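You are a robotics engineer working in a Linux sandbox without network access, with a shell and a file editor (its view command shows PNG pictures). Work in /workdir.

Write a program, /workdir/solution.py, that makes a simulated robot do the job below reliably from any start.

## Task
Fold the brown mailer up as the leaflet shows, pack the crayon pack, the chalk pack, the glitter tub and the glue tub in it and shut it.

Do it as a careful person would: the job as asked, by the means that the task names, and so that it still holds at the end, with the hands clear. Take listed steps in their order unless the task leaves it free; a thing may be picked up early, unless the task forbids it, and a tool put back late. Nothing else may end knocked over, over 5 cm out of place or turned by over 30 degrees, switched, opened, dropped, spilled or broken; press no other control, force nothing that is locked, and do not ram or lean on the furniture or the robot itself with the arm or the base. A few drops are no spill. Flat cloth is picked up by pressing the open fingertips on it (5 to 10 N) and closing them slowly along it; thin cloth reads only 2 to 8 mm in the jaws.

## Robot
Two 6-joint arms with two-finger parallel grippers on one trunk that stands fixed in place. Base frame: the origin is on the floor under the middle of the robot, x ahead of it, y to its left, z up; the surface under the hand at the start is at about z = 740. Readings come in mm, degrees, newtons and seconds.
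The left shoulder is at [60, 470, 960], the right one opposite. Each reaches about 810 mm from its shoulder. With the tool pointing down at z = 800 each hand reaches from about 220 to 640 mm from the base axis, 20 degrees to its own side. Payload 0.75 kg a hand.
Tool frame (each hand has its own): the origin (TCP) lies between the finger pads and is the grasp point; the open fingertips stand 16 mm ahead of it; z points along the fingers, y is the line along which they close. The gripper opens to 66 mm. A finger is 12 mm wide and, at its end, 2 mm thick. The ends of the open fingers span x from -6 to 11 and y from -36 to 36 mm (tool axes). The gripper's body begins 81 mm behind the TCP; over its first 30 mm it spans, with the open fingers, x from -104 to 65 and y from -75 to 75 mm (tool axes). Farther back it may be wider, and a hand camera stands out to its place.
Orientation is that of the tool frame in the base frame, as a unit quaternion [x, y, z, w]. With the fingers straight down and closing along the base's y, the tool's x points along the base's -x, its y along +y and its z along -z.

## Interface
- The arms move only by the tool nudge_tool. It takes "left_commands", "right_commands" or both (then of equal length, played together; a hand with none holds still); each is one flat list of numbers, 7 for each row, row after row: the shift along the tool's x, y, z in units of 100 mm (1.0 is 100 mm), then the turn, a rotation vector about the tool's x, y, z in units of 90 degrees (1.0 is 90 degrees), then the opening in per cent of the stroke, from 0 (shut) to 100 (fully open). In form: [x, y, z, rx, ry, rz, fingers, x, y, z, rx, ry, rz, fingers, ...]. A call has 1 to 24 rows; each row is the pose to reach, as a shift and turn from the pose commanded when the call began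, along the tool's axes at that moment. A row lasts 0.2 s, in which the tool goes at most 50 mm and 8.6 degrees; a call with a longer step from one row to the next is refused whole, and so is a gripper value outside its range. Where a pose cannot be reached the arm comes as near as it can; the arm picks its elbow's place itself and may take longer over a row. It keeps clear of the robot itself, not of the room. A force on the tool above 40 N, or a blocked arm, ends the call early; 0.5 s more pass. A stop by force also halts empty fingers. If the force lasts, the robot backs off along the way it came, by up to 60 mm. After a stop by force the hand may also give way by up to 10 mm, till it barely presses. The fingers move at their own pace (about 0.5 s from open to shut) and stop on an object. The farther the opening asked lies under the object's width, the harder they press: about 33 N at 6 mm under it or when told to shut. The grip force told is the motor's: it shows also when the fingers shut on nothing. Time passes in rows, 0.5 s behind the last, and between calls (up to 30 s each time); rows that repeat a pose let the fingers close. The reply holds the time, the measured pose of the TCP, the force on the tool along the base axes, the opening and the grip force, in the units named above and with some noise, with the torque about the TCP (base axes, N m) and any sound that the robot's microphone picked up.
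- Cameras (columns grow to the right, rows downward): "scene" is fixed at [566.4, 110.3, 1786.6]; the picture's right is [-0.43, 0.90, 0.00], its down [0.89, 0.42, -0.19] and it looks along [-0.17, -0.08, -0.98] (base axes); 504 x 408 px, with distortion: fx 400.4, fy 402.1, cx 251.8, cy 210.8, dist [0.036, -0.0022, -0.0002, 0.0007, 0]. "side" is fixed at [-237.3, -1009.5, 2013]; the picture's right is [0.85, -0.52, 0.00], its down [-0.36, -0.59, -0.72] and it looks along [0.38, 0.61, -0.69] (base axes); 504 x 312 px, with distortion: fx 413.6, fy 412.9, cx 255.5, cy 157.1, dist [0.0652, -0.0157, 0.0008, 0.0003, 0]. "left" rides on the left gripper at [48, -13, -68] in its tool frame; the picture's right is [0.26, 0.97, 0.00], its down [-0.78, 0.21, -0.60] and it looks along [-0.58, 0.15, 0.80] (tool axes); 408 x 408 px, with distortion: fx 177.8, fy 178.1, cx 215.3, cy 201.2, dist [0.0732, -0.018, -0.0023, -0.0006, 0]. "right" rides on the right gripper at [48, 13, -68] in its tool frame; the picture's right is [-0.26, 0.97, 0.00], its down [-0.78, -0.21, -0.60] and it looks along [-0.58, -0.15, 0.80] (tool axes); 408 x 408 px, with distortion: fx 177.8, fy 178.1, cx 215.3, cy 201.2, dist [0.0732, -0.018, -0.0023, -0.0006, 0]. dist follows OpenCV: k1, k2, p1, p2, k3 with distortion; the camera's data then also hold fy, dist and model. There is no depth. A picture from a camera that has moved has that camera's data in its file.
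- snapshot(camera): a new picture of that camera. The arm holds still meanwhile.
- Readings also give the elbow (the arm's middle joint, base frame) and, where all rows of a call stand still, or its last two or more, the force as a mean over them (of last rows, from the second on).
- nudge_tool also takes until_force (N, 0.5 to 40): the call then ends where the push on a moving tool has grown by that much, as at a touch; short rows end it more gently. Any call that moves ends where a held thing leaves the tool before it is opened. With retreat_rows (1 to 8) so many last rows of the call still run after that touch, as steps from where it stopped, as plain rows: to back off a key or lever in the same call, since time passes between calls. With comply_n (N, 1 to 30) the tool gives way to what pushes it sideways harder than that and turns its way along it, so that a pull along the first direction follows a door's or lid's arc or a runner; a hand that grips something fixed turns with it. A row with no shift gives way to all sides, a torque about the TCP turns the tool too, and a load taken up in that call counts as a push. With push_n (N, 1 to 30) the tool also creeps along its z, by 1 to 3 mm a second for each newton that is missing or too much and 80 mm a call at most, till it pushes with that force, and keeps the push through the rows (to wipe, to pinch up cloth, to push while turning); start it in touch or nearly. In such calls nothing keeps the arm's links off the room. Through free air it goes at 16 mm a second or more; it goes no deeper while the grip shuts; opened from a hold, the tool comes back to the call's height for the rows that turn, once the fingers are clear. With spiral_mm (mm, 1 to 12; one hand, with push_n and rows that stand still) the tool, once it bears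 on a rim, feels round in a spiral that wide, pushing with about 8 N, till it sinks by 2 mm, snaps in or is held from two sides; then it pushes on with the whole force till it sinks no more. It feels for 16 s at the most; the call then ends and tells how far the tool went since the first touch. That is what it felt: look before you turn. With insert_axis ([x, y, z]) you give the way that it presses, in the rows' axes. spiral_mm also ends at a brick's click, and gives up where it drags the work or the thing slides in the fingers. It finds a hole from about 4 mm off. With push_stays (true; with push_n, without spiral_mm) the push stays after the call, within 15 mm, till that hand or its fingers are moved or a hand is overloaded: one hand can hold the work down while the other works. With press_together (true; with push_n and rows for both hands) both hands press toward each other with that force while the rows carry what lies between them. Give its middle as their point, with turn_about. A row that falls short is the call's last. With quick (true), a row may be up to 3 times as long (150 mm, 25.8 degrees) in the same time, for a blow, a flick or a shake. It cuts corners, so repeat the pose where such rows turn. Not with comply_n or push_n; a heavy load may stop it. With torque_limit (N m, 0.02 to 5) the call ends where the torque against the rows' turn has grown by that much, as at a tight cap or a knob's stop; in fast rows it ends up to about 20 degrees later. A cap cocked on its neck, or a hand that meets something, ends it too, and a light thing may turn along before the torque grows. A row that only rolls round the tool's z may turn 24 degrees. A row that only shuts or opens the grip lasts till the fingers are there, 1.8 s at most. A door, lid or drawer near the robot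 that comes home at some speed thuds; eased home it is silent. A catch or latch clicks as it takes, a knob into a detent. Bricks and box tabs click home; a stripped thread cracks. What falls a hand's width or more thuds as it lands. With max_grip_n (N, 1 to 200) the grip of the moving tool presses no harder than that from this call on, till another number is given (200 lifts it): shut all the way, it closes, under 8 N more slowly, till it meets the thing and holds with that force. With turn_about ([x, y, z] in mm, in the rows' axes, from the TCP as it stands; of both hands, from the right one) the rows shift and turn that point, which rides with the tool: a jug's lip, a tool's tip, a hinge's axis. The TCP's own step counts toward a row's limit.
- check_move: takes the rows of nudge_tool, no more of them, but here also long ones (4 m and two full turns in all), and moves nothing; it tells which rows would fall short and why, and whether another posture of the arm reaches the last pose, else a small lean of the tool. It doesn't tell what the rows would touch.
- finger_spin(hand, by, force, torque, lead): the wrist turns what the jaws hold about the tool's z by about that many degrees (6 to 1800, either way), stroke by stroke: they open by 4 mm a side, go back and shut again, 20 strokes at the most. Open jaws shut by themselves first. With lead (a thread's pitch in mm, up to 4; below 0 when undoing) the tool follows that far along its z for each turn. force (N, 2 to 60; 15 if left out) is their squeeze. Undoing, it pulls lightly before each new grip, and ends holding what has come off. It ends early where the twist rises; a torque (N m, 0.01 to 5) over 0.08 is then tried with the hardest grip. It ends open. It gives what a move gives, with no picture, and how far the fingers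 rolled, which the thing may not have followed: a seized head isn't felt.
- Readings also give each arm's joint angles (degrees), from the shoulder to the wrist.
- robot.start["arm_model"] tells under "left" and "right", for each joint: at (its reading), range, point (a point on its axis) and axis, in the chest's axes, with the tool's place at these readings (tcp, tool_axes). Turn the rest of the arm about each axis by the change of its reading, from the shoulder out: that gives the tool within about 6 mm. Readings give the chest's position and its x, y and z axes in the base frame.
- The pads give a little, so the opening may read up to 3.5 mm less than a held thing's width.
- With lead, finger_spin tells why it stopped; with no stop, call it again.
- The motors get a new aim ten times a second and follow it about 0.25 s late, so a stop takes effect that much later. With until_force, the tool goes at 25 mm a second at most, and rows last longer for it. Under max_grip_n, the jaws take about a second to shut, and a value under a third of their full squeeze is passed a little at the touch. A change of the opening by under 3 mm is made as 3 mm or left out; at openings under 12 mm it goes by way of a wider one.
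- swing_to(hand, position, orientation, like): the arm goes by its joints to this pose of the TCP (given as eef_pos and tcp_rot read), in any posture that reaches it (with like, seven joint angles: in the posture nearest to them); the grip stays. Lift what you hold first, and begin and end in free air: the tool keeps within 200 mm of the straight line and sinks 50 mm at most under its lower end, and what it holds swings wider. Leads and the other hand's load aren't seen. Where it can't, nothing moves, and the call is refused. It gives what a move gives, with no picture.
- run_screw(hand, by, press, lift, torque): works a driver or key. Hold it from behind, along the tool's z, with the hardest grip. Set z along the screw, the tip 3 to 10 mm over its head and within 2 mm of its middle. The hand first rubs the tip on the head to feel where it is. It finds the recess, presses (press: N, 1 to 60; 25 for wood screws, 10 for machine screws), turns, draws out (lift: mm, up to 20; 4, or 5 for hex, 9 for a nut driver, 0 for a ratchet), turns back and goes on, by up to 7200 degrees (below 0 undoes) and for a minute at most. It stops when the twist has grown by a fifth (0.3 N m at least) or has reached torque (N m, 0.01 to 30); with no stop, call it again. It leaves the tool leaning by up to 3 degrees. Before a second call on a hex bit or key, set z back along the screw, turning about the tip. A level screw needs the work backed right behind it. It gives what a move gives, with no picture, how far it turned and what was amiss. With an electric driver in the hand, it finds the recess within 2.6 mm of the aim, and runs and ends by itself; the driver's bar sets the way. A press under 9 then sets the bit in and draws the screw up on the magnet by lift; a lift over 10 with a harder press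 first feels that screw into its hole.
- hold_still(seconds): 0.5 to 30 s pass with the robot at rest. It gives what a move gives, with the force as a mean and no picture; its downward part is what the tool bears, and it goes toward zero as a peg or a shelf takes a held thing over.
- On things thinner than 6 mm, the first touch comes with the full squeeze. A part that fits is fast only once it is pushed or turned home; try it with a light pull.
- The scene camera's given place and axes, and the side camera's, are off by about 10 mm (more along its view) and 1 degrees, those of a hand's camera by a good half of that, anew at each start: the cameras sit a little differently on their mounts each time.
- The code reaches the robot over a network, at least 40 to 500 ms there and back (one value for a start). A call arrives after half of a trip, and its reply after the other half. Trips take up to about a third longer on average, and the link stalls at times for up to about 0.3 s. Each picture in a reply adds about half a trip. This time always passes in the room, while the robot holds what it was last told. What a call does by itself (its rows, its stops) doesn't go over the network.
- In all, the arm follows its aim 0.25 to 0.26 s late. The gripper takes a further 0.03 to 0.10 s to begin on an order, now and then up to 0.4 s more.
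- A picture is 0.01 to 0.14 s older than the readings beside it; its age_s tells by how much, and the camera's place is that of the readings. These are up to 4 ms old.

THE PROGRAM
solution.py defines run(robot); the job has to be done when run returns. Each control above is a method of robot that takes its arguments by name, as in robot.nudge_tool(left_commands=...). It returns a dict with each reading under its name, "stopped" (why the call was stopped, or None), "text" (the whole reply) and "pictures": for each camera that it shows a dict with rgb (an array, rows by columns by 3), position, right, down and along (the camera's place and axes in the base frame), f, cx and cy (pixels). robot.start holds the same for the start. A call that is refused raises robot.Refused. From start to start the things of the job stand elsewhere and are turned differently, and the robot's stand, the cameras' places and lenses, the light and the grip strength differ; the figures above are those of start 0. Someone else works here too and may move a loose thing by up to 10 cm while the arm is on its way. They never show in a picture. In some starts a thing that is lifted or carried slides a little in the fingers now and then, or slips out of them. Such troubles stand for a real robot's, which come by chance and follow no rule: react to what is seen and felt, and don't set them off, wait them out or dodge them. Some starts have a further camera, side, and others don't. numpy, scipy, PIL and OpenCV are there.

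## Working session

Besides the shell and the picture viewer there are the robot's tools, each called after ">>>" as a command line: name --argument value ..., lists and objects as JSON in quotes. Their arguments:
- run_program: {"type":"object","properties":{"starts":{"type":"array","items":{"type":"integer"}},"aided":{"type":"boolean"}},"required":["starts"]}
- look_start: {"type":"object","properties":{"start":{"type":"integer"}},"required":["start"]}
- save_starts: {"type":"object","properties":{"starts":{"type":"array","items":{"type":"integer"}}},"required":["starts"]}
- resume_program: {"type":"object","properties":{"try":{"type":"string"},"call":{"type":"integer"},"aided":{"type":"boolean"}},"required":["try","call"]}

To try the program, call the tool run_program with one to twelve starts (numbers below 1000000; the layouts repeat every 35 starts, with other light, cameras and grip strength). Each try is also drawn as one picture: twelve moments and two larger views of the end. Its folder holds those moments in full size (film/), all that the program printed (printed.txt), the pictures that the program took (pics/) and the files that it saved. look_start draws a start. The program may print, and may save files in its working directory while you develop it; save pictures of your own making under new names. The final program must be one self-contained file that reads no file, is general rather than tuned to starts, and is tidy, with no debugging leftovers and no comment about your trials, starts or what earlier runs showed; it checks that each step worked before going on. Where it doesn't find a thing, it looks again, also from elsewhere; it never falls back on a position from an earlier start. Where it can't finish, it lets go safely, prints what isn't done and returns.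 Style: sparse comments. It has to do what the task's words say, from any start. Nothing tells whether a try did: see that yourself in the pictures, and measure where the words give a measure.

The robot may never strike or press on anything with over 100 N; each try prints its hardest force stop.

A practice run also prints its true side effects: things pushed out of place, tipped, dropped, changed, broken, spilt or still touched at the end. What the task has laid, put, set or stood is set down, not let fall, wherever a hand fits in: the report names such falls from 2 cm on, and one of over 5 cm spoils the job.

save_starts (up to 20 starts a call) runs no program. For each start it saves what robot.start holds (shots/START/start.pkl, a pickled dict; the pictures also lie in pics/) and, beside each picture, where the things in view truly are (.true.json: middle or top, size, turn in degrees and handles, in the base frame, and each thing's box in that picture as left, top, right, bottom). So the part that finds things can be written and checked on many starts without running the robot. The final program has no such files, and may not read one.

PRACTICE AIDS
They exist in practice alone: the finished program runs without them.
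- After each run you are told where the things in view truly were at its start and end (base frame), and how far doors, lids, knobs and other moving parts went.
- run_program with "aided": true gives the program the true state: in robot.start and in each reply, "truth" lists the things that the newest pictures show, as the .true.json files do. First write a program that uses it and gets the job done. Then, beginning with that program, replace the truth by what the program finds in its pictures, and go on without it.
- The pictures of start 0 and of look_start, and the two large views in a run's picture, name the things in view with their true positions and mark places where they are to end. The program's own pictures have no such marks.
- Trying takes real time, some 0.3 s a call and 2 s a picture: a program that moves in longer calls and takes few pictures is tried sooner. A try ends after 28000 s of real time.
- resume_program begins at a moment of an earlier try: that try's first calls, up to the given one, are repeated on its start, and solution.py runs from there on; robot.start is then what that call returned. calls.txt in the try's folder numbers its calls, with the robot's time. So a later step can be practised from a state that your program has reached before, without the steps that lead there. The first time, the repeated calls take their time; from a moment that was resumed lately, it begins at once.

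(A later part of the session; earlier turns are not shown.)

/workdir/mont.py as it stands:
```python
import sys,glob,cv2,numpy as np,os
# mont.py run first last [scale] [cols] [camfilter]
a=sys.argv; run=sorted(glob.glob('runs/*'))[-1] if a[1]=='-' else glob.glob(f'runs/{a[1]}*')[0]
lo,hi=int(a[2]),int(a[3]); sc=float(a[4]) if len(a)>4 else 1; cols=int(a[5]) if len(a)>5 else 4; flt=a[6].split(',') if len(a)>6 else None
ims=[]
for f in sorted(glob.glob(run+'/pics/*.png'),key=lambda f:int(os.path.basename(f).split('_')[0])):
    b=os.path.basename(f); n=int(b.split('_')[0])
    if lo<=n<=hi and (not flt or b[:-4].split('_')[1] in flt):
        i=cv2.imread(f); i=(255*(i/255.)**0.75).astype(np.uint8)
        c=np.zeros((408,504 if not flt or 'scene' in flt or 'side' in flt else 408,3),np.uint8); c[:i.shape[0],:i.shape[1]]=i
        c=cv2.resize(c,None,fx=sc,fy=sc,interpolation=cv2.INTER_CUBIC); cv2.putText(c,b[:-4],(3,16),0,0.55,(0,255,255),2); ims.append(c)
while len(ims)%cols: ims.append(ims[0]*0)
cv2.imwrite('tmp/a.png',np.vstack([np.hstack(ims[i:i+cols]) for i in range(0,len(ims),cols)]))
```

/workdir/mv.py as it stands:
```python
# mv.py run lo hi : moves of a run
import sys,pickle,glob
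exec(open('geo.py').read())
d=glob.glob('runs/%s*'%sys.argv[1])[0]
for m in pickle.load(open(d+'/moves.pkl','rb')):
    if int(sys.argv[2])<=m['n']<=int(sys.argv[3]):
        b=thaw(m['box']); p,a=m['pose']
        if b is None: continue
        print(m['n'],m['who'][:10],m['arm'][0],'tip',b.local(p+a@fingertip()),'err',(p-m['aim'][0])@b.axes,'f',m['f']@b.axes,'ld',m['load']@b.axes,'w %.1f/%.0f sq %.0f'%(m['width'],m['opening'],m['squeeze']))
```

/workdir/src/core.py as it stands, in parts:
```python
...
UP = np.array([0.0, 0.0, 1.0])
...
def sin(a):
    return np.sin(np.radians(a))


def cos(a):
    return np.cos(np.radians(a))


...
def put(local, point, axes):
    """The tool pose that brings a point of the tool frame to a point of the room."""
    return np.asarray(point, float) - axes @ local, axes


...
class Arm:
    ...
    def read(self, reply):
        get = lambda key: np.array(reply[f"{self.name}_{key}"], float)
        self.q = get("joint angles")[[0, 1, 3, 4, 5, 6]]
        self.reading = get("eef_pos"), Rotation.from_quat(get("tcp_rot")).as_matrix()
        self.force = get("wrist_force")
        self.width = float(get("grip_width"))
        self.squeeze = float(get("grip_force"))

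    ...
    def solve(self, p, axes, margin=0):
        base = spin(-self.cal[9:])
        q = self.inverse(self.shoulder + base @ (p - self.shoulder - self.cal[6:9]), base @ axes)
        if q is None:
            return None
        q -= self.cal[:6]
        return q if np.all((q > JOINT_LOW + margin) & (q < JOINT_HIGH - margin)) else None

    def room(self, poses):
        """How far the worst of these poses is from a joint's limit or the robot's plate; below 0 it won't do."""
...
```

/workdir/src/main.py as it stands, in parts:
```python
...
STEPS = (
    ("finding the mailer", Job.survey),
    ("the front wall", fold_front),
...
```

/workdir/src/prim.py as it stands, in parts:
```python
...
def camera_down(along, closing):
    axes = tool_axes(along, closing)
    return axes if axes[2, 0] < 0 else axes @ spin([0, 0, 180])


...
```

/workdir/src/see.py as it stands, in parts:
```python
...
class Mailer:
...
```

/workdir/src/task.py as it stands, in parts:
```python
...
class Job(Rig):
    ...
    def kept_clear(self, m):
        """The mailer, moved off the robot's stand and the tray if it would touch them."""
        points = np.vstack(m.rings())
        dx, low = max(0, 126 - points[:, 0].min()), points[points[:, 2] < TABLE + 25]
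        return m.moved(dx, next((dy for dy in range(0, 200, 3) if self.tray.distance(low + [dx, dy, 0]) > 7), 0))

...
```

```bash
cd /workdir && cat src/see.py
```

```text
# ---------------------------------------------------------------- the mailer's shape

def mirrored(half):
    return half + [(-u, v) for u, v in half[::-1]]


def cut_panels():
    """name: (parent, a point on the crease, the flat panel's way out from it, convex outline)"""
    tuck = [(86.3, 244.3), (86.3, 279), (81, 292.5), (67, 298.7)]
    panels = {
        "floor": (None, (0, 61.5), (0, -1), mirrored([(103.3, -62.5), (103.3, 62.5)])),
        "front": ("floor", (0, -61.5), (0, -1), mirrored([(100, -124), (100, -61.5)])),
        "back": ("floor", (0, 61.5), (0, 1), mirrored([(100, 61.5), (100, 124.6)])),
        "lid": ("back", (0, 124.6), (0, 1), mirrored([(92, 124.6), (92, 244.3)])),
        "tuck": ("lid", (0, 244.3), (0, 1), mirrored(tuck)),
    }
    ear = [(100, 65), (155.5, 65), (155.5, 106), (131, 119.7), (100, 122)]
    wing = [(92, 126.5), (103, 130), (115, 136.5), (133, 158), (144.3, 178), (144.3, 217.3), (92, 235.3)]
    for s in (1, -1):
        for name, parent, u, outline in (
                ("outer", "floor", 103.3, [(103.3, -62.7), (166.3, -62.7), (166.3, 62.7), (103.3, 62.7)]),
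                ("top", ("outer", s), 166.3, [(166.3, -58.5), (173.1, -58.4), (173.1, 58.4), (166.3, 58.5)]),
                ("inner", ("top", s), 173.1, [(173.1, -58.4), (232.3, -55.8), (232.3, 55.8), (173.1, 58.4)]),
                ("front ear", "front", 100, [(a, -b) for a, b in ear[::-1]]),
                ("back ear", "back", 100, ear),
                ("wing", "lid", 92, wing)):
            panels[name, s] = parent, (s * u, 0), (s, 0), [(s * a, b) for a, b in outline[::s]]
    return panels


PANELS = cut_panels()
NAMES = list(PANELS)
HALF_THICK = 1.5


def panel_sides(outline):
    a = np.array(outline, float)
    along = np.roll(a, -1, 0) - a
    length = np.linalg.norm(along, axis=1)
    along /= length[:, None]
    return a, along, np.column_stack([along[:, 1], -along[:, 0]]), length


SIDES = [panel_sides(PANELS[name][3]) for name in NAMES]


def edge_samples(spacing=6):
    """Rows of panel, u, v, outward u, outward v, and whether the edge is a slot's."""
    rows = []
    for index, (name, sides) in enumerate(zip(NAMES, SIDES)):
        for corner, along, out, length in zip(*sides):
            n = int((length - 3) / spacing)
            for t in (np.arange(n) + 0.5) / max(n, 1) * (length - 3) + 1.5:
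                u, v = corner + along * t
                notch = name == "front" and abs(u) < 13 and v < -120
                tab = abs(u) > 232 and 20 < abs(v) < 46
                if not notch and not tab:
                    rows.append((index, u, v, *out, 0))
    rows += [(0, s * u, t * v, s * d, 0, 1) for s in (1, -1) for t in (1, -1)
             for u, d in ((92.7, 1), (97.3, -1)) for v in (24, 30, 36, 42)]
    return np.array(rows)


SAMPLES = edge_samples()
RINGS = [np.vstack([c + np.outer(np.arange(0, n, 20), a) for c, a, _, n in zip(*sides)]) for sides in SIDES]


class Mailer:
    def __init__(self, x, y, yaw, angles=None, z=TABLE):
        self.x, self.y, self.yaw, self.z = x, y, yaw, z
        self.angles = dict(angles or dict.fromkeys(NAMES, 0.0))
        self.axes = rot(UP, yaw)
        self.u, self.v = self.axes[:, 0], self.axes[:, 1]

    def __call__(self, u, v, w=0.0):
        return np.array([self.x, self.y, self.z]) + self.axes @ [u, v, w]

    def local(self, point):
        return (np.asarray(point) - self(0, 0)) @ self.axes

    def moved(self, dx=0, dy=0, turn=0, dz=0):
        return Mailer(self.x + dx, self.y + dy, self.yaw + turn, self.angles, self.z + dz)

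    def bent(self, angles):
        return Mailer(self.x, self.y, self.yaw, {**self.angles, **angles}, self.z)

    def frames(self):
        """For each panel, the turn and shift from the flat blank's (u, v, 0) to the room."""
        out = {None: (self.axes, self(0, 0, HALF_THICK))}
        for name, (parent, (u, v), (du, dv), _) in PANELS.items():
            axes, origin = out[parent]
            fold, pivot = spin(np.array([dv, -du, 0]) * self.angles[name]), np.array([u, v, 0.0])
            out[name] = axes @ fold, origin + axes @ (pivot - fold @ pivot)
        return np.array([out[n][0] for n in NAMES]), np.array([out[n][1] for n in NAMES])

    def point(self, name, u, v, w=0.0):
        axes, origins = self.frames()
        return origins[NAMES.index(name)] + axes[NAMES.index(name)] @ [u, v, w]

    def rings(self):
        return [origin + ring @ axes.T[:2] for axes, origin, ring in zip(*self.frames(), RINGS)]

    def apart(self, other):
        """How far the floor's corners lie from the other one's."""
        return max(np.linalg.norm((self(u, v) - other(u, v))[:2]) for u, v in PANELS["floor"][3])

    def distance(self, points):
        """How near the points come to the card."""
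        nearest = np.inf
        for axes, origin, (corner, _, normal, _) in zip(*self.frames(), SIDES):
            local = (points - origin) @ axes
            beside = np.maximum((local[:, :2] @ normal.T - (corner * normal).sum(1)).max(1), 0)
            nearest = min(nearest, np.hypot(beside, local[:, 2]).min())
        return nearest - HALF_THICK

    def hits(self, eye, points):
        """How far along each ray (1 at its point) each panel is met; inf where it is missed."""
        out = []
        for axes, origin, (corner, _, normal, _) in zip(*self.frames(), SIDES):
            start, ray = (eye - origin) @ axes, (points - eye) @ axes
            t = -start[2] / np.where(np.abs(ray[:, 2]) < 1e-6, 1e-6, ray[:, 2])
            spot = start[:2] + t[:, None] * ray[:, :2]
            inside = (spot @ normal.T - (corner * normal).sum(1) < 0.5).all(1)
            out.append(np.where(inside & (t > 0), t, np.inf))
        return np.array(out).T


# ---------------------------------------------------------------- pictures

def sample(image, pixels):
    return map_coordinates(image, [pixels[..., 1], pixels[..., 0]], order=1, mode="nearest")


def dot(a, b):
    return (a * b).sum(-1)


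class View:
    def __init__(self, picture, arm=None, white=None):
        self.picture, self.arm, self.rgb = picture, arm, picture["rgb"]
        self.given = np.array(picture["position"]), np.column_stack([picture[k] for k in ("right", "down", "along")])
        if arm:
            self.q, self.tool = arm.q.copy(), arm.reading
        smooth = cv2.GaussianBlur(self.rgb.astype(np.float32), (0, 0), 0.7)
        self.warmth = np.log((smooth[..., 0] + 8) / (smooth[..., 2] + 8))
        self.green = np.log((smooth[..., 1] + 8) / (smooth[..., 2] + 8)) - self.warmth / 2
        self.light = smooth.mean(2)
        self.pose = self.given
        self.white = white or self.table_colour()
        warm = np.clip((self.warmth - self.white[0] - 0.27) / 0.12, -1, 1)
        self.card_or_table = (warm * (self.light > np.where(warm > 0, 0.1, 0.6) * self.white[1])).astype(np.float32)
        self.card = cv2.resize(self.card_or_table, None, fx=0.5, fy=0.5, interpolation=cv2.INTER_AREA)

    def table_colour(self):
        bright = self.light > 0.6 * np.percentile(self.light, 90)
        counts, edges = np.histogram(self.warmth[bright], 24, (-0.35, 0.25))
        warmth = edges[np.convolve(counts, [1, 2, 1], "same").argmax()]
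        return warmth, np.median(self.light[bright & (np.abs(self.warmth - warmth) < 0.05)])

    def placed(self, mount, cal=None):
        """The camera's true pose, for an error of its mount and a calibration of its arm."""
        p, axes = self.given
        if not self.arm:
            return p + mount[:3], spin(mount[3:]) @ axes
        tool = self.tool[1]
        return self.arm.correct(self.q, p + tool @ mount[:3], spin(tool @ mount[3:]) @ axes, cal)

    def project(self, points, pose=None):
        p, axes = pose or self.pose
        local = (points - p) @ axes
        depth = np.maximum(local[..., 2], 1e-3)
        x, y = np.clip(local[..., 0] / depth, -2, 2), np.clip(local[..., 1] / depth, -2, 2)
        c = self.picture
        k1, k2, p1, p2 = c.get("dist", np.zeros(4))[:4]
        r2 = np.minimum(x * x + y * y, 3.5)
        k = 1 + k1 * r2 + k2 * r2 * r2
        return np.stack([c["f"] * (x * k + 2 * p1 * x * y + p2 * (r2 + 2 * x * x)) + c["cx"],
                         c.get("fy", c["f"]) * (y * k + 2 * p2 * x * y + p1 * (r2 + 2 * y * y)) + c["cy"]], -1)

    def holds(self, pixels, border=3):
        return ((pixels > border) & (pixels < np.array(self.rgb.shape[1::-1]) - 1 - border)).all(-1)

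    def from_above(self, image, corner, size, scale, height):
        """An image resampled on a level plane; rows run along x and columns along y."""
        x, y = np.meshgrid(*(c + scale * np.arange(n) for c, n in zip(corner, size)), indexing="ij")
        pixels = self.project(np.stack([x, y, np.full_like(x, height)], -1)).astype(np.float32)
        return cv2.remap(image, pixels[..., 0], pixels[..., 1], cv2.INTER_LINEAR)

    def silhouette(self, mailer):
        """The mailer's shape in this view, at half the picture's size."""
        mask = np.zeros(self.card.shape, np.uint8)
        for ring in mailer.rings():
            cv2.fillPoly(mask, [np.round(self.project(ring) * 4 - 2).astype(np.int32)], 1, shift=3)
        return mask

    def leave_out(self, points):
        """Take no account of the part of the picture that these points span."""
        if np.all((points - self.pose[0]) @ self.pose[1][:, 2] > 15):
            cv2.fillConvexPoly(self.card, cv2.convexHull(np.int32(self.project(points) / 2)), 0)

    def agreement(self, mailer):
        """The share of card and bare table, in and around the mailer's shape, that is where it should be."""
        mask = self.silhouette(mailer)
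        around = cv2.dilate(mask, np.ones((9, 9))) - cv2.dilate(mask, np.ones((3, 3)))
        signed = self.card * (cv2.erode(mask, np.ones((3, 3))) - around.astype(np.float32))
        return signed[signed > 0].sum() / (np.abs(signed).sum() + 5)


def peaks(strength, offsets, floor):
    """For each row, the place of the highest peak to a fraction of a step, and whether it counts."""
    rows, best = np.arange(len(strength)), strength.argmax(1)
    top = strength[rows, best]
    near = (best[:, None] + np.arange(-3, 4)).clip(0, len(offsets) - 1)
    weight = np.maximum(strength[rows[:, None], near] - 0.5 * top[:, None], 0) + 1e-9
    return dot(weight, offsets[near]) / weight.sum(1), (top > floor) & (best > 0) & (best < len(offsets) - 1)


def image_normals(view, pose, points, tangents):
    pixels = view.project(points, pose)
    along = view.project(points + 0.2 * tangents, pose) - pixels
    return pixels, along[:, ::-1] * [-1, 1] / (np.linalg.norm(along, axis=1, keepdims=True) + 1e-9)


class Outline:
    """The card's edges against the table or the room, as found near where a view should show them."""

    def __init__(self, view, mailer, reach):
        eye = view.pose[0]
        index = SAMPLES[:, 0].astype(int)
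        axes, origins = (a[index] for a in mailer.frames())
        local = np.column_stack([SAMPLES[:, 1:3], np.zeros(len(index))])
        middle = origins + np.einsum("nij,nj->ni", axes, local)
        out, face = np.einsum("nij,nj->ni", axes[:, :, :2], SAMPLES[:, 3:5]), axes[:, :, 2]
        tangent, distance = np.cross(face, out), np.linalg.norm(middle - eye, axis=1)
        across = np.cross(tangent, middle - eye)
        across *= (np.sign(dot(across, out)) / np.linalg.norm(across, axis=1))[:, None]
        local[:, 2] = np.where(dot(across, face) > 0, 1, -1) * np.where(dot(face, eye - middle) * dot(across, face) > 0, 1.5, 0.8)
        points = middle + face * local[:, 2:]
        pixels, normals = image_normals(view, view.pose, points, tangent)
        normals *= np.sign(dot(normals, view.project(points + across) - pixels))[:, None]
        beside = mailer.hits(eye, points + across * (0.8 + 2.5 * distance / view.picture["f"])[:, None])
        slot = SAMPLES[:, 5] > 0
        beside[slot, 0] = np.inf
        self.expected = (np.isinf(beside).all(1) & view.holds(pixels) & (dot(across, out) > 0.12)
                         & ~(slot & (distance > 2 * view.picture["f"])))
        offsets = np.arange(-reach - 3, reach + 3.1, 0.5)
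        line = pixels[self.expected, None] + normals[self.expected, None] * offsets[:, None]
        warmth, light = sample(view.warmth, line), sample(view.light, line)
        clear = (light[:, 12:] > np.maximum(0.7 * light[:, :-12], 40)) & (warmth[:, :-12] - warmth[:, 12:] > 0.16)
        strength = (warmth[:, 4:-8] - warmth[:, 8:-4]) * cv2.dilate(clear.astype(np.uint8), np.ones((1, 5)))
        found, good = peaks(strength * (1 - 0.3 * (offsets[6:-6] / reach) ** 2), offsets[6:-6], 0.08)
        keep = np.flatnonzero(self.expected)[good]
        self.view, self.index, self.local, self.normals = view, index[keep], local[keep], normals[keep]
        self.pixels = pixels[keep] + self.normals * found[good, None]

    def misfit(self, frames, pose):
        points = frames[1][self.index] + np.einsum("nij,nj->ni", frames[0][self.index], self.local)
        return dot(self.view.project(points, pose) - self.pixels, self.normals)


def adjust(misfit, x, spread, scale, rounds=3, noise=0.7):
    """Robust least squares with a prior about zero. Returns the parameters and their deviations."""
    for _ in range(rounds):
        error = misfit(x)
        slope = np.column_stack([(misfit(x + 0.02 * e) - error) / 0.02 for e in np.eye(len(x))])
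        weight = 1 / (1 + (error / scale) ** 2) / noise ** 2
        normal = slope.T @ (slope * weight[:, None]) + np.diag(spread ** -2.0)
        x = x - np.linalg.solve(normal, slope.T @ (weight * error) + x / spread ** 2)
    return x, np.sqrt(np.diag(np.linalg.inv(normal)))


def match_flat(view, image, outlines, height, yaws, middle, reach, scale=4.0, band=5, depth=0):
    """The best (x, y, yaw) of a level shape in an image that is 1 on it and -1 beside it, and how well it agrees.

    The sides that show below a shape with a depth count neither way.
    """
    skirt = (view.pose[0][:2] - middle[:2]) * depth / (view.pose[0][2] - height + depth)
    half = int((max(np.linalg.norm(outline, axis=1).max() for outline in outlines) + np.abs(skirt).max()) / scale) + band + 2
    steps = half + int(reach / scale)
    corner = np.array(middle[:2]) - steps * scale
    seen, ring = view.from_above(image, corner, (2 * steps + 1,) * 2, scale, height), np.ones((2 * band + 1,) * 2)
    best = -np.inf, None
    for yaw in yaws:
        top, whole = np.zeros((2, 2 * half + 1, 2 * half + 1), np.uint8)
        for outline in outlines:
            spots = outline @ rot(UP, yaw)[:2, :2].T
            for mask, points in ((top, spots), (whole, np.vstack([spots, spots + skirt]))):
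                cv2.fillConvexPoly(mask, cv2.convexHull(np.int32((points[:, ::-1] / scale + half) * 16)), 1, shift=4)
        pattern = cv2.erode(top, ring) * -0.6 + top + whole - cv2.dilate(whole, ring)
        score = cv2.matchTemplate(seen, pattern.astype(np.float32), cv2.TM_CCORR) / np.abs(pattern).sum()
        i, j = np.unravel_index(score.argmax(), score.shape)
        if score[i, j] > best[0]:
            best = score[i, j], (*(corner + scale * (np.array([i, j]) + half)), yaw)
    return best[::-1]


def match_blank(view, yaws, middle, reach):
    place, score = match_flat(view, view.card_or_table, [sides[0] for sides in SIDES], TABLE + 3, yaws, middle, reach)
    return Mailer(*place), score


def finger_edges(width):
    """Points and directions along the fingers' outlines, in the tool frame."""
    points, tangents = [], []
    for a, b, n in (((16.5, 17.9, -20), (9.7, 3.2, 13.8), 14), ((7.5, 0.05, 16.3), (1, 0.05, 15.8), 5),
                    ((-1.66, 0.34, 12.95), (-23, 6.3, -45), 16)):
        points.append(np.linspace(a, b, n) + [0, width / 2, 0])
        tangents.append(np.tile(unit(np.subtract(b, a)), (n, 1)))
    points, tangents = np.vstack(points), np.vstack(tangents)
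    return np.vstack([points, points * [1, -1, 1]]), np.vstack([tangents, tangents * [-1, 1, -1]])


def find_mount(views, width):
    """How a hand camera sits on its gripper, from the open fingers in its pictures."""
    view, light = views[0], np.mean([v.light for v in views], 0)
    (p, axes), (eye, look) = view.tool, view.given
    pose = lambda m: (axes.T @ (eye - p) + m[:3], spin(m[3:]) @ axes.T @ look)
    points, tangents = finger_edges(width)
    normals = image_normals(view, pose(np.zeros(6)), points, tangents)[1]
    shifts = np.stack(np.meshgrid(*[np.arange(-20, 20.1, 2)] * 3), -1).reshape(-1, 1, 3)
    pixels = view.project(points - shifts, pose(np.zeros(6)))
    contrast = np.clip(sample(light, pixels + 3 * normals) - sample(light, pixels - 3 * normals), -50, 50)
    inside = view.holds(pixels)
    mount = np.r_[shifts[(dot(contrast, inside) / (inside.sum(1) + 15)).argmax(), 0], 0, 0, 0]
    for reach in (10, 6, 3):
        pixels, normals = image_normals(view, pose(mount), points, tangents)
        offsets = np.arange(-reach - 1, reach + 1.1, 0.5)
        profile = sample(light, pixels[:, None] + normals[:, None] * offsets[:, None])
        found, good = peaks(profile[:, 4:] - profile[:, :-4], offsets[2:-2], 12)
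        good &= view.holds(pixels)
        misfit = lambda m: (dot(view.project(points, pose(m)) - pixels, normals) - found)[good]
        mount = adjust(misfit, mount, np.array([7, 7, 7, 0.5, 0.5, 0.5]), reach / 4, noise=0.4)[0]
    if (np.abs(misfit(mount)) < 1).sum() < 35:
        raise Failed("a hand camera does not show its fingers")
    return mount


ARM_SPREAD = np.array([1, 1, 1, 2.5, 2.5, 3.5, 4, 4, 2, 0.4, 0.4, 0.1])
SCENE_SPREAD = np.array([10, 10, 15, 1, 1, 1.0])


def calibrate(arms, scene, views, blank):
    """Fit both arms' errors, the scene camera's and the blank's place to pictures of the flat blank."""
    for arm in arms:
        arm.mount = find_mount([v for v in views if v.arm is arm], arm.width)
    mounts = {arm: arm.mount for arm in arms}
    spread = np.r_[40, 40, 5, SCENE_SPREAD, np.tile(np.r_[ARM_SPREAD, 0.3, 0.3, 0.3, 0.3, 0.3, 0.3], 2)]
    part = {arm: slice(9 + 18 * i, 27 + 18 * i) for i, arm in enumerate(arms)}

    def placed(view, x):
        if not view.arm:
            return view.placed(x[3:9])
        return view.placed(mounts[view.arm] + x[part[view.arm]][12:], x[part[view.arm]][:12])

    def misfit(x):
        frames = blank.moved(*x[:3]).frames()
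        return np.concatenate([o.misfit(frames, placed(o.view, x)) for o in outlines])

    x, outlines = np.zeros(len(spread)), []
    for view in [scene] + views:
        view.pose = placed(view, x)
        outlines.append(lock_on(view, blank.moved(*x[:3])))
        x = adjust(misfit, x, spread, 6 if len(outlines) < 7 else 3, rounds=2)[0]
    for reach in (5, 3):
        for view in [scene] + views:
            view.pose = placed(view, x)
        outlines = [Outline(view, blank.moved(*x[:3]), reach) for view in [scene] + views]
        x = adjust(misfit, x, spread, 0.7)[0]
    frames = blank.moved(*x[:3]).frames()
    for arm in arms:
        agree = [(np.abs(o.misfit(frames, placed(o.view, x))) < 1).sum() for o in outlines if o.view.arm is arm]
        if sum(n > 40 for n in agree) < 3:
            raise Failed(f"the {arm.name} hand's pictures do not agree on the blank")
        arm.cal, arm.mount = x[part[arm]][:12], mounts[arm] + x[part[arm]][12:]
    return x[3:9], blank.moved(*x[:3])


def lock_on(view, blank):
    """The flat blank's edges in a view whose pose is only roughly known."""
    found = match_blank(view, blank.yaw + np.arange(-9, 10, 3), blank(0, 0), 60)[0]
    back = blank.axes @ found.axes.T
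    p, axes = blank(0, 0) + back @ (view.pose[0] - found(0, 0)), back @ view.pose[1]
    pose = lambda m: (p + m[:3], spin(m[3:]) @ axes)
    m, frames = np.zeros(6), blank.frames()
    for reach in (10, 7, 5, 3):
        view.pose = pose(m)
        outline = Outline(view, blank, reach)
        m = adjust(lambda m: outline.misfit(frames, pose(m)), m, np.array([10, 10, 10, 2.5, 2.5, 2.5]), reach / 4)[0]
    return outline


def search_place(view, mailer):
    """The mailer's place in the view from above, wherever it has been moved nearby."""
    scale, half, steps = 4.0, 100, 140
    middle = mailer(0, 0)[:2]
    seen = view.from_above(view.card_or_table, middle - steps * scale, (2 * steps + 1,) * 2, scale, TABLE)
    best = -np.inf, mailer
    for turn in range(-48, 49, 4):
        mask = cv2.resize(view.silhouette(mailer.moved(turn=turn)), None, fx=2, fy=2).astype(np.float32)
        shape = view.from_above(mask, middle - half * scale, (2 * half + 1,) * 2, scale, TABLE)
        score = cv2.matchTemplate(seen, shape, cv2.TM_CCORR)
        i, j = np.unravel_index(score.argmax(), score.shape)
        if score[i, j] - abs(turn) / 4 > best[0]:
            best = score[i, j] - abs(turn) / 4, mailer.moved((i + half - steps) * scale, (j + half - steps) * scale, turn)
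    return best[1]


def match_shape(views, mailer, hinges):
    """Move and bend the model till it covers the most card and the least table; hinges maps creases to their ranges."""
    score = lambda m: sum((v.card * v.silhouette(m)).sum() * (1 if v.arm else 8) for v in views)
    best = score(mailer)
    for step in (8, 3):
        for name, (low, high) in hinges.items():
            angles = np.arange(low, high + 1, 7) if step == 8 else mailer.angles[name] + np.array([-3, 3])
            now = mailer.angles[name]
            value, angle = max((score(mailer.bent({name: a})) - abs(a - now) / 2, a) for a in angles)
            if value > best + 10:
                mailer = mailer.bent({name: angle})
                best = score(mailer)
        for _ in range(6):
            moves = [mailer.moved(*(s * step * d)) for d in np.diag([1, 1, 0.4]) for s in (1, -1)]
            values = [score(m) for m in moves]
            if max(values) < best + 10:
                break
            best, mailer = max(values), moves[np.argmax(values)]
    return mailer


def match_edges(views, mailer, worked):
    """Fit the model to its outline. What the first view's arm is off by there goes into the model."""
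    hinges = [name for name, angle in mailer.angles.items() if name in worked or angle not in (0, 90)]
    n, poses = 4 + len(hinges), [view.pose for view in views]
    model = lambda x: mailer.moved(*x[:4]).bent({name: mailer.angles[name] + d for name, d in zip(hinges, x[4:])})
    spread = [8, 8, 3, 1.5 if views[0].arm else 0.1] + [10 if name in worked else 4 for name in hinges]
    for view in views:
        spread += [0.1 if view is views[0] else 2.5] * 3 + ([0.5, 0.5, 0.3] if view.arm else [0.1] * 3)
    centres = [eye + 100 * axes[:, 2] if view.arm else mailer(0, 0) for view, (eye, axes) in zip(views, poses)]

    def placed(i, x):
        shift, turn = x[n + 6 * i:][:3], spin(x[n + 6 * i:][3:6])
        return centres[i] + shift + turn @ (poses[i][0] - centres[i]), turn @ poses[i][1]

    def misfit(x):
        frames = model(x).frames()
        return np.concatenate([outline.misfit(frames, placed(i, x)) for i, outline in enumerate(outlines)])

    x = np.zeros(len(spread))
    for reach in (10, 6, 3):
        for i, view in enumerate(views):
            view.pose = placed(i, x)
        outlines = [Outline(view, model(x), reach if view.arm else min(reach, 4)) for view in views]
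        x, deviation = adjust(misfit, x, np.array(spread), reach / 4)
    for view, pose in zip(views, poses):
        view.pose = pose
    x[4:n] *= deviation[4:n] < [4 if name in worked else 1.2 for name in hinges]
    return model(x)
```

```bash
cd /workdir && python3 mont.py 090_start27 240 271 1 3 && grep -n "hold_front" -B3 -A8 old/src_088/exp*.py old/src_088/task.py old/*.py 2>/dev/null | head -60 | cut -c1-170; ls old old/src_088
```

```text
old/exp_064.py-33-        sync(job, 'left', 'scene', tag='raised'); ckpt(job, 'raised')
old/exp_064.py-34-    if todo('held'):
old/exp_064.py-35-        job.box = job.box.bent({('outer', 1): 49})
old/exp_064.py:36:        hold_front(job, L)
old/exp_064.py-37-        unpin(job, R); job.anchor(R); sync(job, 'right', 'scene', tag='free')
old/exp_064.py-38-        prop(job, R, -1, force=18); unfork(job, L, 60, 44)
old/exp_064.py-39-        sync(job, 'right', 'left', 'scene', tag='held'); ckpt(job, 'held')
old/exp_064.py-40-    s = Section(job.box, 103.3, -43, (1, 0), -1); print(job.box.angles['outer', 1])
old/exp_064.py-41-    rise, stand, back, shut = corner_way(s, 1)
old/exp_064.py-42-    job.go(L, rise[0], 0)
old/exp_064.py-43-    for part in (rise[1:], stand, back, shut[:5], shut[5:8], shut[8:]):
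old/exp_064.py-44-        job.move({L: part}, step=8, hold=2, max_grip_n=15); show(job, L, '%.0f' % L.squeeze, s.flip); truth(job, 'left', 'right', 'scene')
old:
arm.py
ba.py
exp018.py
exp_028.py
exp_030.py
exp_031.py
exp_034.py
exp_040.py
exp_050.py
exp_053.py
exp_054.py
exp_064.py
exp_067.py
exp_079.py
exp_wings.py
fing.py
fit0.py
lag.py
src_088
t1.py

old/src_088:
core.py
dev.py
prim.py
see.py
task.py
```

View /workdir/tmp/a.png

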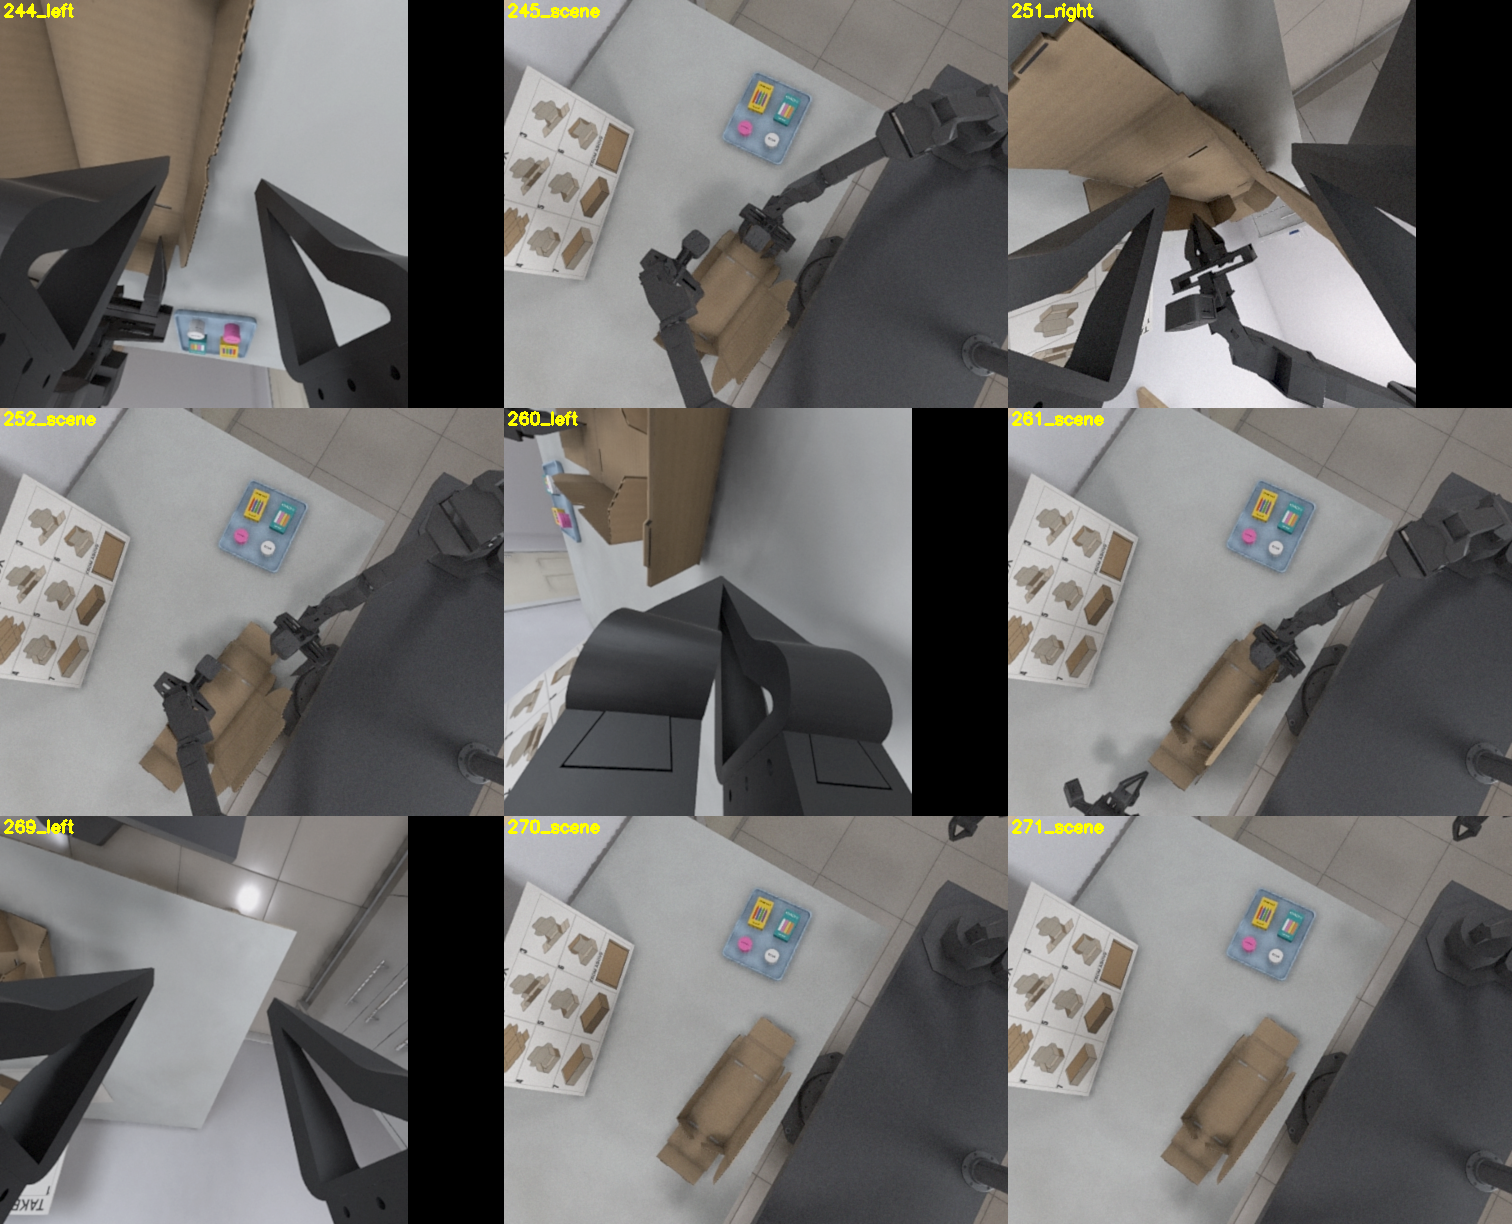

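```bash
cd /workdir && python3 mv.py 090_start5 36 100 | cut -c1-150; grep -h "carry\|bring\|FAILED\|CKPT the front" runs/090_start{3,8,12,20,27}/log.txt | cut -c1-90
```

```text
37 carry l tip [91.7 -1.1 57.3] err [ 0.1 -1.  -4.5] f [-15.   -7.6   1.5] ld [0. 0. 0.] w 66.1/66 sq 0
40 carry l tip [92.2  1.5  8.1] err [ 0.6  1.4 -1.6] f [-8.2 -4.5  3.3] ld [0. 0. 0.] w 66.1/66 sq 0
41 carry l tip [90.8 -0.5  6.6] err [-0.8 -0.4 -3.1] f [12.3  6.  -3.8] ld [0. 0. 0.] w 66.1/66 sq 0
42 carry l tip [90.3 -0.8  6.2] err [-1.3 -0.7 -3.5] f [ 9.2  3.8 -4.9] ld [0. 0. 0.] w 66.1/66 sq 0
43 carry l tip [88.1 -0.7  5.2] err [-3.4 -0.7 -4.5] f [10.8  6.3 -7.4] ld [0. 0. 0.] w 66.1/66 sq 0
44 carry l tip [89.6 -0.7  4. ] err [-2.  -0.7  1.7] f [-8.1 -4.1  8.1] ld [ 0.  0. -4.] w 65.8/66 sq 0
45 carry l tip [91.3 -3.   2.8] err [-0.4 -3.   0.6] f [-4.1 -2.8  8.8] ld [ 0.  0. -4.] w 38.1/20 sq 9
46 carry l tip [-37.5 -17.3   5. ] err [-0.1  0.6  2.3] f [-8.  -4.6  2.8] ld [ 0.  0. -2.] w 37.8/20 sq 10
47 carry l tip [92.1  0.4  4.9] err [0.3 0.4 2.2] f [-3.2 -1.6  2.8] ld [ 0.  0. -2.] w 45.8/46 sq 0
48 carry l tip [90.8  0.3 62.7] err [-0.9  0.3 -0.1] f [-0.9 -0.6 -7.6] ld [0. 0. 0.] w 45.8/46 sq 0
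51 carry l tip [90.5  1.5 63.1] err [-1.2  1.5  1.4] f [ 1.5  0.2 -2.3] ld [0. 0. 0.] w 65.8/66 sq 0
54 carry l tip [90.9 -0.4 12. ] err [-0.9 -0.4  2.3] f [ 1.2 -0.1  2.9] ld [0. 0. 0.] w 65.8/66 sq 0
55 carry l tip [93.6  0.7 10.4] err [1.9 0.6 0.7] f [-5.2 -1.8  3.3] ld [0. 0. 0.] w 65.8/66 sq 0
56 carry l tip [93.3  0.1 10.3] err [1.6 0.1 0.6] f [-0.2 -0.4  2.3] ld [0. 0. 0.] w 65.8/66 sq 0
57 carry l tip [90.6 -1.   9.1] err [-1.  -1.  -0.7] f [3.4 1.1 3.4] ld [0. 0. 0.] w 65.8/66 sq 0
58 carry l tip [89.7 -1.8  3.2] err [-1.9 -1.8  0.9] f [-6.  -2.6 11.7] ld [ 0.  0. -4.] w 65.8/66 sq 0
59 carry l tip [91.1 -2.8  2.2] err [-0.6 -2.7 -0. ] f [ 1.9 -0.6 11.8] ld [ 0.  0. -4.] w 38.1/20 sq 10
60 carry l tip [90.1  6.6  2.6] err [-0.2 -0.8 -0.2] f [-9.9 -3.5  3.6] ld [ 0.  0. -2.] w 38.1/20 sq 10
61 carry l tip [91.5 -0.6  2.5] err [-0.2 -0.6 -0.2] f [-3.8 -2.   4.4] ld [ 0.  0. -2.] w 45.8/46 sq 0
62 carry l tip [91.6  1.1 60.2] err [-0.1  1.2 -2.6] f [-0.9 -0.4 -7.6] ld [0. 0. 0.] w 45.8/46 sq 0
65 carry l tip [92.6  0.2 60.9] err [ 0.8  0.2 -0.8] f [ 5.4  0.8 -3.3] ld [0. 0. 0.] w 66.1/66 sq 0
68 carry l tip [91.9  0.1 10.8] err [0.2 0.1 1.1] f [2.1 1.  4.5] ld [0. 0. 0.] w 66.1/66 sq 0
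69 carry l tip [91.5  0.  10.1] err [-0.1 -0.   0.4] f [1.6 0.6 4.2] ld [0. 0. 0.] w 66.1/66 sq 0
70 carry l tip [89.9 -0.5  3.4] err [-1.7 -0.4  1.1] f [ 1.5  1.5 12.1] ld [ 0.  0. -4.] w 65.8/66 sq 0
71 carry l tip [90.6 -4.7  2.9] err [-1.  -4.5  0.6] f [-0.2 -1.2 15.3] ld [ 0.  0. -4.] w 50.8/20 sq 10
72 carry l tip [90.3 -0.4  3. ] err [-1.6 -1.2  0.2] f [-1.7 -1.1 -0.4] ld [ 0.  0. -2.] w 37.8/20 sq 9
73 carry l tip [89.9 -0.   2.9] err [-1.8 -0.   0.2] f [-1.7 -0.4 -0.1] ld [ 0.  0. -2.] w 45.8/46 sq 0
74 carry l tip [92.5  0.5 62.2] err [ 0.8  0.5 -0.6] f [ 1.3  0.1 -7.7] ld [0. 0. 0.] w 45.8/46 sq 0
77 carry l tip [91.9  1.  61.7] err [0.2 1.1 0. ] f [11.5  3.2 -3.8] ld [0. 0. 0.] w 65.8/66 sq 0
80 carry l tip [90.7  1.   8.5] err [-0.9  0.9 -1.2] f [2.2 0.7 4.2] ld [0. 0. 0.] w 65.8/66 sq 0
81 carry l tip [91.1 -1.   8.3] err [-0.6 -0.9 -1.4] f [-0.8  0.1  0. ] ld [0. 0. 0.] w 65.8/66 sq 0
82 carry l tip [91.5 -0.4  9.3] err [-0.2 -0.4 -0.4] f [-1.8 -0.3 -4.7] ld [0. 0. 0.] w 65.8/66 sq 0
83 carry l tip [92.6 -0.5  3.9] err [ 0.9 -0.5  1.6] f [-6.2 -2.3 10.1] ld [ 0.  0. -4.] w 65.8/66 sq 0
84 carry l tip [94.1 -5.4  3.8] err [ 2.4 -5.4  1.5] f [-3.2 -3.2  9.5] ld [ 0.  0. -4.] w 19.6/20 sq 2
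85 carry l tip [94.2 -5.5  4.1] err [ 2.5 -5.4  1.8] f [ 2.8 -0.1  0.6] ld [ 0.  0. -4.] w 45.8/46 sq 0
86 carry l tip [91.7 -0.8 62.9] err [-0.  -0.7  0.7] f [ 1.1  0.8 -6.7] ld [0. 0. 0.] w 45.8/46 sq 0
87 carry l tip [91.8 -0.6 63.4] err [ 0.1 -0.6  1.7] f [ 0.9  0.6 -4.3] ld [0. 0. 0.] w 65.8/66 sq 0
90 carry l tip [91.6 -1.1 10.3] err [-0.1 -1.2  0.6] f [2.3 1.  3.5] ld [0. 0. 0.] w 65.8/66 sq 0
91 carry l tip [92.2  0.6  9. ] err [ 0.6  0.7 -0.7] f [-6.5 -2.1  3.2] ld [0. 0. 0.] w 65.8/66 sq 0
92 carry l tip [91.   0.7  8.2] err [-0.7  0.7 -1.5] f [11.9  3.2 -6.1] ld [0. 0. 0.] w 65.8/66 sq 0
93 carry l tip [89.8  0.   9.5] err [-1.7  0.  -0.3] f [ 1.7  1.4 -7.8] ld [0. 0. 0.] w 65.8/66 sq 0
94 carry l tip [91.6  0.1  3.5] err [-0.1  0.1  1.3] f [0.7 1.1 9.3] ld [ 0.  0. -4.] w 65.5/66 sq 0
95 carry l tip [92.4 -2.5  3.4] err [ 0.7 -2.4  1.2] f [ 3.3  1.2 11. ] ld [ 0.  0. -4.] w 46.2/20 sq 10
96 carry l tip [95.8 -2.7  3.8] err [1.7 0.1 1. ] f [-6.9 -1.8  5.7] ld [ 0.  0. -2.] w 28.3/20 sq 1
97 carry l tip [93.7 -1.3  3.9] err [ 2.  -1.3  1.1] f [2.7 0.2 0. ] ld [ 0.  0. -2.] w 46.5/46 sq 0
98 carry l tip [92.5 -1.1 64. ] err [ 0.8 -1.   1.3] f [-0.6  1.2 -8.1] ld [0. 0. 0.] w 46.5/46 sq 0
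39 carry (391 211 -72) d -0 -1 0.8 z-0.7  | 1.00 1.00
50 carry (392 211 -71) d 1 -2 0.2 z-0.7  | 1.00 1.00
62 bring (362 300 -19) d 2 0 -0.2 z-0.5  | 1.00 1.00
CKPT the front wall | call 108 t 213 real 350
185 bring (384 216 83) d 0 1 0.1 z1.5 bw=67  | 1.00 1.00
FAILED 258 rolling the right wall : the mailer has moved ['whole', 'roll_side', 'begin']
FAILED 271 rolling the right wall : the mailer has moved ['whole', 'prop', 'take_front', '
39 carry (274 266 -103) d 1 6 0.4 z-0.4  | 1.00 0.99
50 bring (268 273 -96) d 15 3 4.0 z-0.8  | 0.96 0.94
54 carry (268 273 -96) d 1 2 0.2 z-0.4  | 1.00 0.99
FAILED 54 the front wall : the mailer has moved ['fold_front', 'bring', 'carry', 'begin']
66 carry (268 273 -96) d 1 5 0.2 z-0.2  | 1.00 0.99
77 bring (291 291 -76) d -0 6 0.3 z-0.7  | 1.00 1.00
81 carry (291 291 -76) d 1 2 0.2 z-1.0  | 1.00 0.99
91 bring (359 294 -20) d 2 4 1.0 z-1.0  | 1.00 0.99
CKPT the front wall | call 122 t 258 real 397
199 bring (382 212 82) d 3 4 0.4 z1.1  | 1.00 0.99
FAILED 272 rolling the right wall : the mailer has moved ['whole', 'roll_side', 'begin']
FAILED 285 rolling the right wall : the mailer has moved ['whole', 'bring', 'take_front', 
39 carry (314 208 -123) d -1 6 0.2 z-0.3  | 1.00 1.00
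51 bring (289 261 -114) d -3 4 1.1 z-0.5  | 1.00 1.00
54 carry (289 261 -114) d -2 5 1.0 z-0.4  | 1.00 1.00
63 bring (277 280 -110) d -3 4 0.6 z-0.1  | 1.00 1.00
66 carry (277 280 -110) d -3 5 0.6 z-0.4  | 1.00 1.00
75 bring (278 286 -94) d -3 5 1.0 z-0.0  | 1.00 1.00
79 carry (278 286 -94) d -2 0 1.1 z-0.3  | 1.00 1.00
91 bring (362 294 -20) d -0 4 1.1 z-0.2  | 1.00 1.00
FAILED 91 the front wall : the mailer could not be moved into reach ['fold_front', 'bring'
CKPT the front wall | call 134 t 296 real 473
213 bring (386 210 82) d -2 5 0.9 z0.4 bw=65+9  | 1.00 0.92
FAILED 274 rolling the right wall : the mailer has moved ['whole', 'prop', 'bear_on', 'beg
FAILED 287 rolling the right wall : the mailer has moved ['whole', 'bring', 'take_front', 
39 carry (344 191 -101) d 5 1 0.3 z-0.7  | 1.00 1.00
50 bring (354 297 -19) d 8 0 0.1 z-0.3  | 1.00 1.00
CKPT the front wall | call 84 t 180 real 304
161 bring (378 215 83) d 9 0 -0.2 z2.2 bw=67  | 1.00 0.99
FAILED 228 rolling the right wall : the mailer has moved ['whole', 'roll_side', 'begin']
FAILED 241 rolling the right wall : the mailer has moved ['whole', 'prop', 'take_front', '
42 carry (369 146 -89) d 3 -0 0.3 z-0.3  | 1.00 1.00
54 bring (361 298 -18) d 4 2 0.5 z-0.8  | 1.00 1.00
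CKPT the front wall | call 87 t 193 real 293
162 bring (382 211 83) d 3 3 0.4 z1.5 bw=65  | 1.00 1.00
FAILED 234 rolling the right wall : the mailer has moved ['whole', 'roll_side', 'begin']
FAILED 247 rolling the right wall : the mailer has moved ['whole', 'bring', 'take_front', 
```

```bash
cd /workdir && cat > ck.py <<'E'
import pickle,glob,sys
exec(''.join(open('src/%s.py'%p).read() for p in 'core see goods task prim pack main'.split()))
np.set_printoptions(precision=0,suppress=True,linewidth=170)
def thaw(x):
    if isinstance(x, tuple) and len(x) == 2 and isinstance(x[0], str) and x[0][0] == '@':
        o = object.__new__(globals()[x[0][1:]]); vars(o).update(x[1]); return o
    if isinstance(x, dict): return {k: thaw(v) for k, v in x.items()}
    return x
def load(run,tag=None):
    sts=[pickle.load(open(f,'rb')) for f in sorted(glob.glob(f'runs/{run}/ck_*.pkl'))]
    st=[s for s in sts if tag in (None,s['tag'])][-1]
    job=object.__new__(Job); vars(job).update({k:thaw(v) for k,v in st['job'].items()}); job.arms=[]
    for d in st['arms']:
        a=object.__new__(Arm); vars(a).update(d); job.arms.append(a)
    job.left,job.right=job.arms; return job
E
cat > tmp/t.py <<'E'
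exec(open('ck.py').read())
for r in (27,3,8,20,5,12):
    j=load(f'090_start{r}','finding the mailer'); print(r,np.round(j.left.cal*10),np.round(j.right.cal*10))
job=load('090_start5'); arm=job.left
def at(m, w, side, lean):
    axes = camera_down(-UP * cos(lean) - m.u * sin(lean), m.v)
    return put(np.array([8.0, 0, 16.5]), m(95 * side, 0, w), axes)
for hold in product((1,-1),(20,-20)):
    print(hold)
    for yaw in (-120,-100,-80,-60,-40,-17):
        m=job.kept_clear(Mailer(295,299,yaw)); print('  ',yaw,m(0,0)[:2],*[(arm.solve(*at(m,w,*hold),-30),round(arm.room([at(m,w,*hold)]))) for w in (0,60)])
E
python3 tmp/t.py | sed 's/array//g'
```

```text
27 [ -4.   5.   6.   2. -14.   1. -13.   4.   3.  -0.  -7.   0.] [-18.   1.  -1.  67. -12.   1.   3. -16.  30.   3.   0.  -0.]
3 [ -0.   4.  -1.  -7.   2.   1.  -6. -12.   2.   1.  -2.  -0.] [ -5.   7.  -2.  25.  -5. -13.  -5.   7.   7.   4.  -5.  -0.]
8 [  6.  -3.   2. -44.  -1.  19.  -2. -24.  -8.   2.   2.  -0.] [  4.   7.  -4.  10. -27.  20.  -2.  33.  31.   1.  -2.   0.]
20 [  8.  -3.   1. -24. -21. -40. -11. -18.  -9.   3.   0.  -0.] [  4.   1.  -4.  -3. -15.   5.   6.  37. -10.   0.   0.   0.]
5 [ -3.   0.  -1.  -8.  18.   6.  18. -27.  -7.   1.   1.   0.] [  6.  11.  -1. -10. -13. -59.  -9.  39.   6.   5.  -6.   0.]
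12 [  2.  -2.   1. -35.  17. -47.  14. -50. -12.   4.   0.   0.] [ 20.   8.  -5. -39. -23. -35. -21.  56. -14.   5.  -0.   0.]
(1, 20)
   -120 [296. 299.] (([ 64.,  26., 122., -23.,  44., 142.]), -20) (([ 64.,  17., 121., -20.,  53., 137.]), 17)
   -100 [295. 299.] (([ 58.,  31., 112., -16.,  51., 149.]), 9) (([ 58.,  22., 111., -14.,  60., 146.]), 25)
   -80 [295. 299.] (([ 52.,  35., 104., -10.,  58., 158.]), 13) (([ 52.,  27., 103.,  -9.,  66., 156.]), 15)
   -60 [296. 299.] (([ 45.,  37.,  98.,  -5.,  62., 167.]), 4) (([ 45.,  30.,  97.,  -5.,  70., 166.]), 5)
   -40 [340. 299.] (([ 34.,  44.,  85.,  -1.,  69., 175.]), -1) (([ 34.,  37.,  84.,  -1.,  77., 174.]), -1)
   -17 [364. 299.] (([  26.,   47.,   78.,    4.,   73., -174.]), -1) (([  26.,   41.,   78.,    4.,   80., -173.]), -1)
(1, -20)
   -120 [296. 299.] (([  42.,   21.,  134.,   45.,   27., -119.]), -1) (([  42.,   10.,  133.,   34.,   36., -106.]), 30)
   -100 [295. 299.] (([  41.,   22.,  132.,   49.,   21., -104.]), 15) (([ 41.,  11., 131.,  35.,  30., -88.]), 24)
   -80 [295. 299.] (([ 40.,  23., 130.,  49.,  16., -86.]), 10) (([ 40.,  12., 129.,  31.,  25., -67.]), 19)
   -60 [296. 299.] (([ 38.,  23., 129.,  40.,  10., -60.]), 4) (([ 38.,  13., 128.,  21.,  20., -40.]), 14)
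   -40 [340. 299.] (([ 32.,  27., 120.,  13.,  11., -20.]), 5) (([ 32.,  18., 119.,   8.,  21., -15.]), 15)
   -17 [364. 299.] (([ 29.,  30., 115., -13.,  14.,  23.]), 8) (([ 29.,  21., 114.,  -8.,  24.,  18.]), 18)
(-1, 20)
   -120 [296. 299.] (([ 30.,  21., 135., -40.,  29., 126.]), 23) (([ 30.,   9., 134., -30.,  39., 114.]), 33)
   -100 [295. 299.] (([ 31.,  20., 137., -33.,  34., 140.]), 28) (([ 31.,   8., 136., -25.,  45., 130.]), 38)
   -80 [295. 299.] (([ 32.,  19., 139., -24.,  37., 152.]), 18) (([ 32.,   6., 138., -19.,  49., 145.]), 26)
   -60 [296. 299.] (([ 34.,  18., 140., -13.,  39., 165.]), -1) (([ 34.,   6., 139., -10.,  52., 161.]), 10)
   -40 [340. 299.] (([ 31.,  22., 133.,  -4.,  44., 174.]), -1) (([ 31.,  10., 132.,  -3.,  56., 172.]), -1)
   -17 [364. 299.] (([  31.,   24.,  128.,    7.,   46., -172.]), -1) (([  30.,   13.,  127.,    6.,   57., -171.]), 0)
(-1, -20)
   -120 [296. 299.] (([   6.,   23.,  128.,   29.,   39., -139.]), 32) (([   6.,   13.,  128.,   25.,   49., -132.]), 39)
   -100 [295. 299.] (([   2.,   18.,  140.,   42.,   29., -136.]), 23) (([   2.,    6.,  139.,   31.,   40., -123.]), 34)
   -80 [295. 299.] (([   3.,   14.,  152.,   65.,   20., -139.]), 9) (([   3.,   -2.,  151.,   39.,   31., -110.]), 23)
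   -60 [296. 299.] (([  11.,   11.,  161.,  110.,   14., -158.]), -20) (([ 11., -10., 160.,  44.,  21., -89.]), 14)
   -40 [340. 299.] (([  23.,   11.,  159.,  149.,    9., -166.]), -7) (([ 23.,  -8., 158.,  29.,  11., -44.]), 5)
   -17 [364. 299.] (([  40.,   13.,  154., -127.,    8.,  149.]), -10) (([ 40.,  -4., 153., -30.,  13.,  51.]), 7)
```

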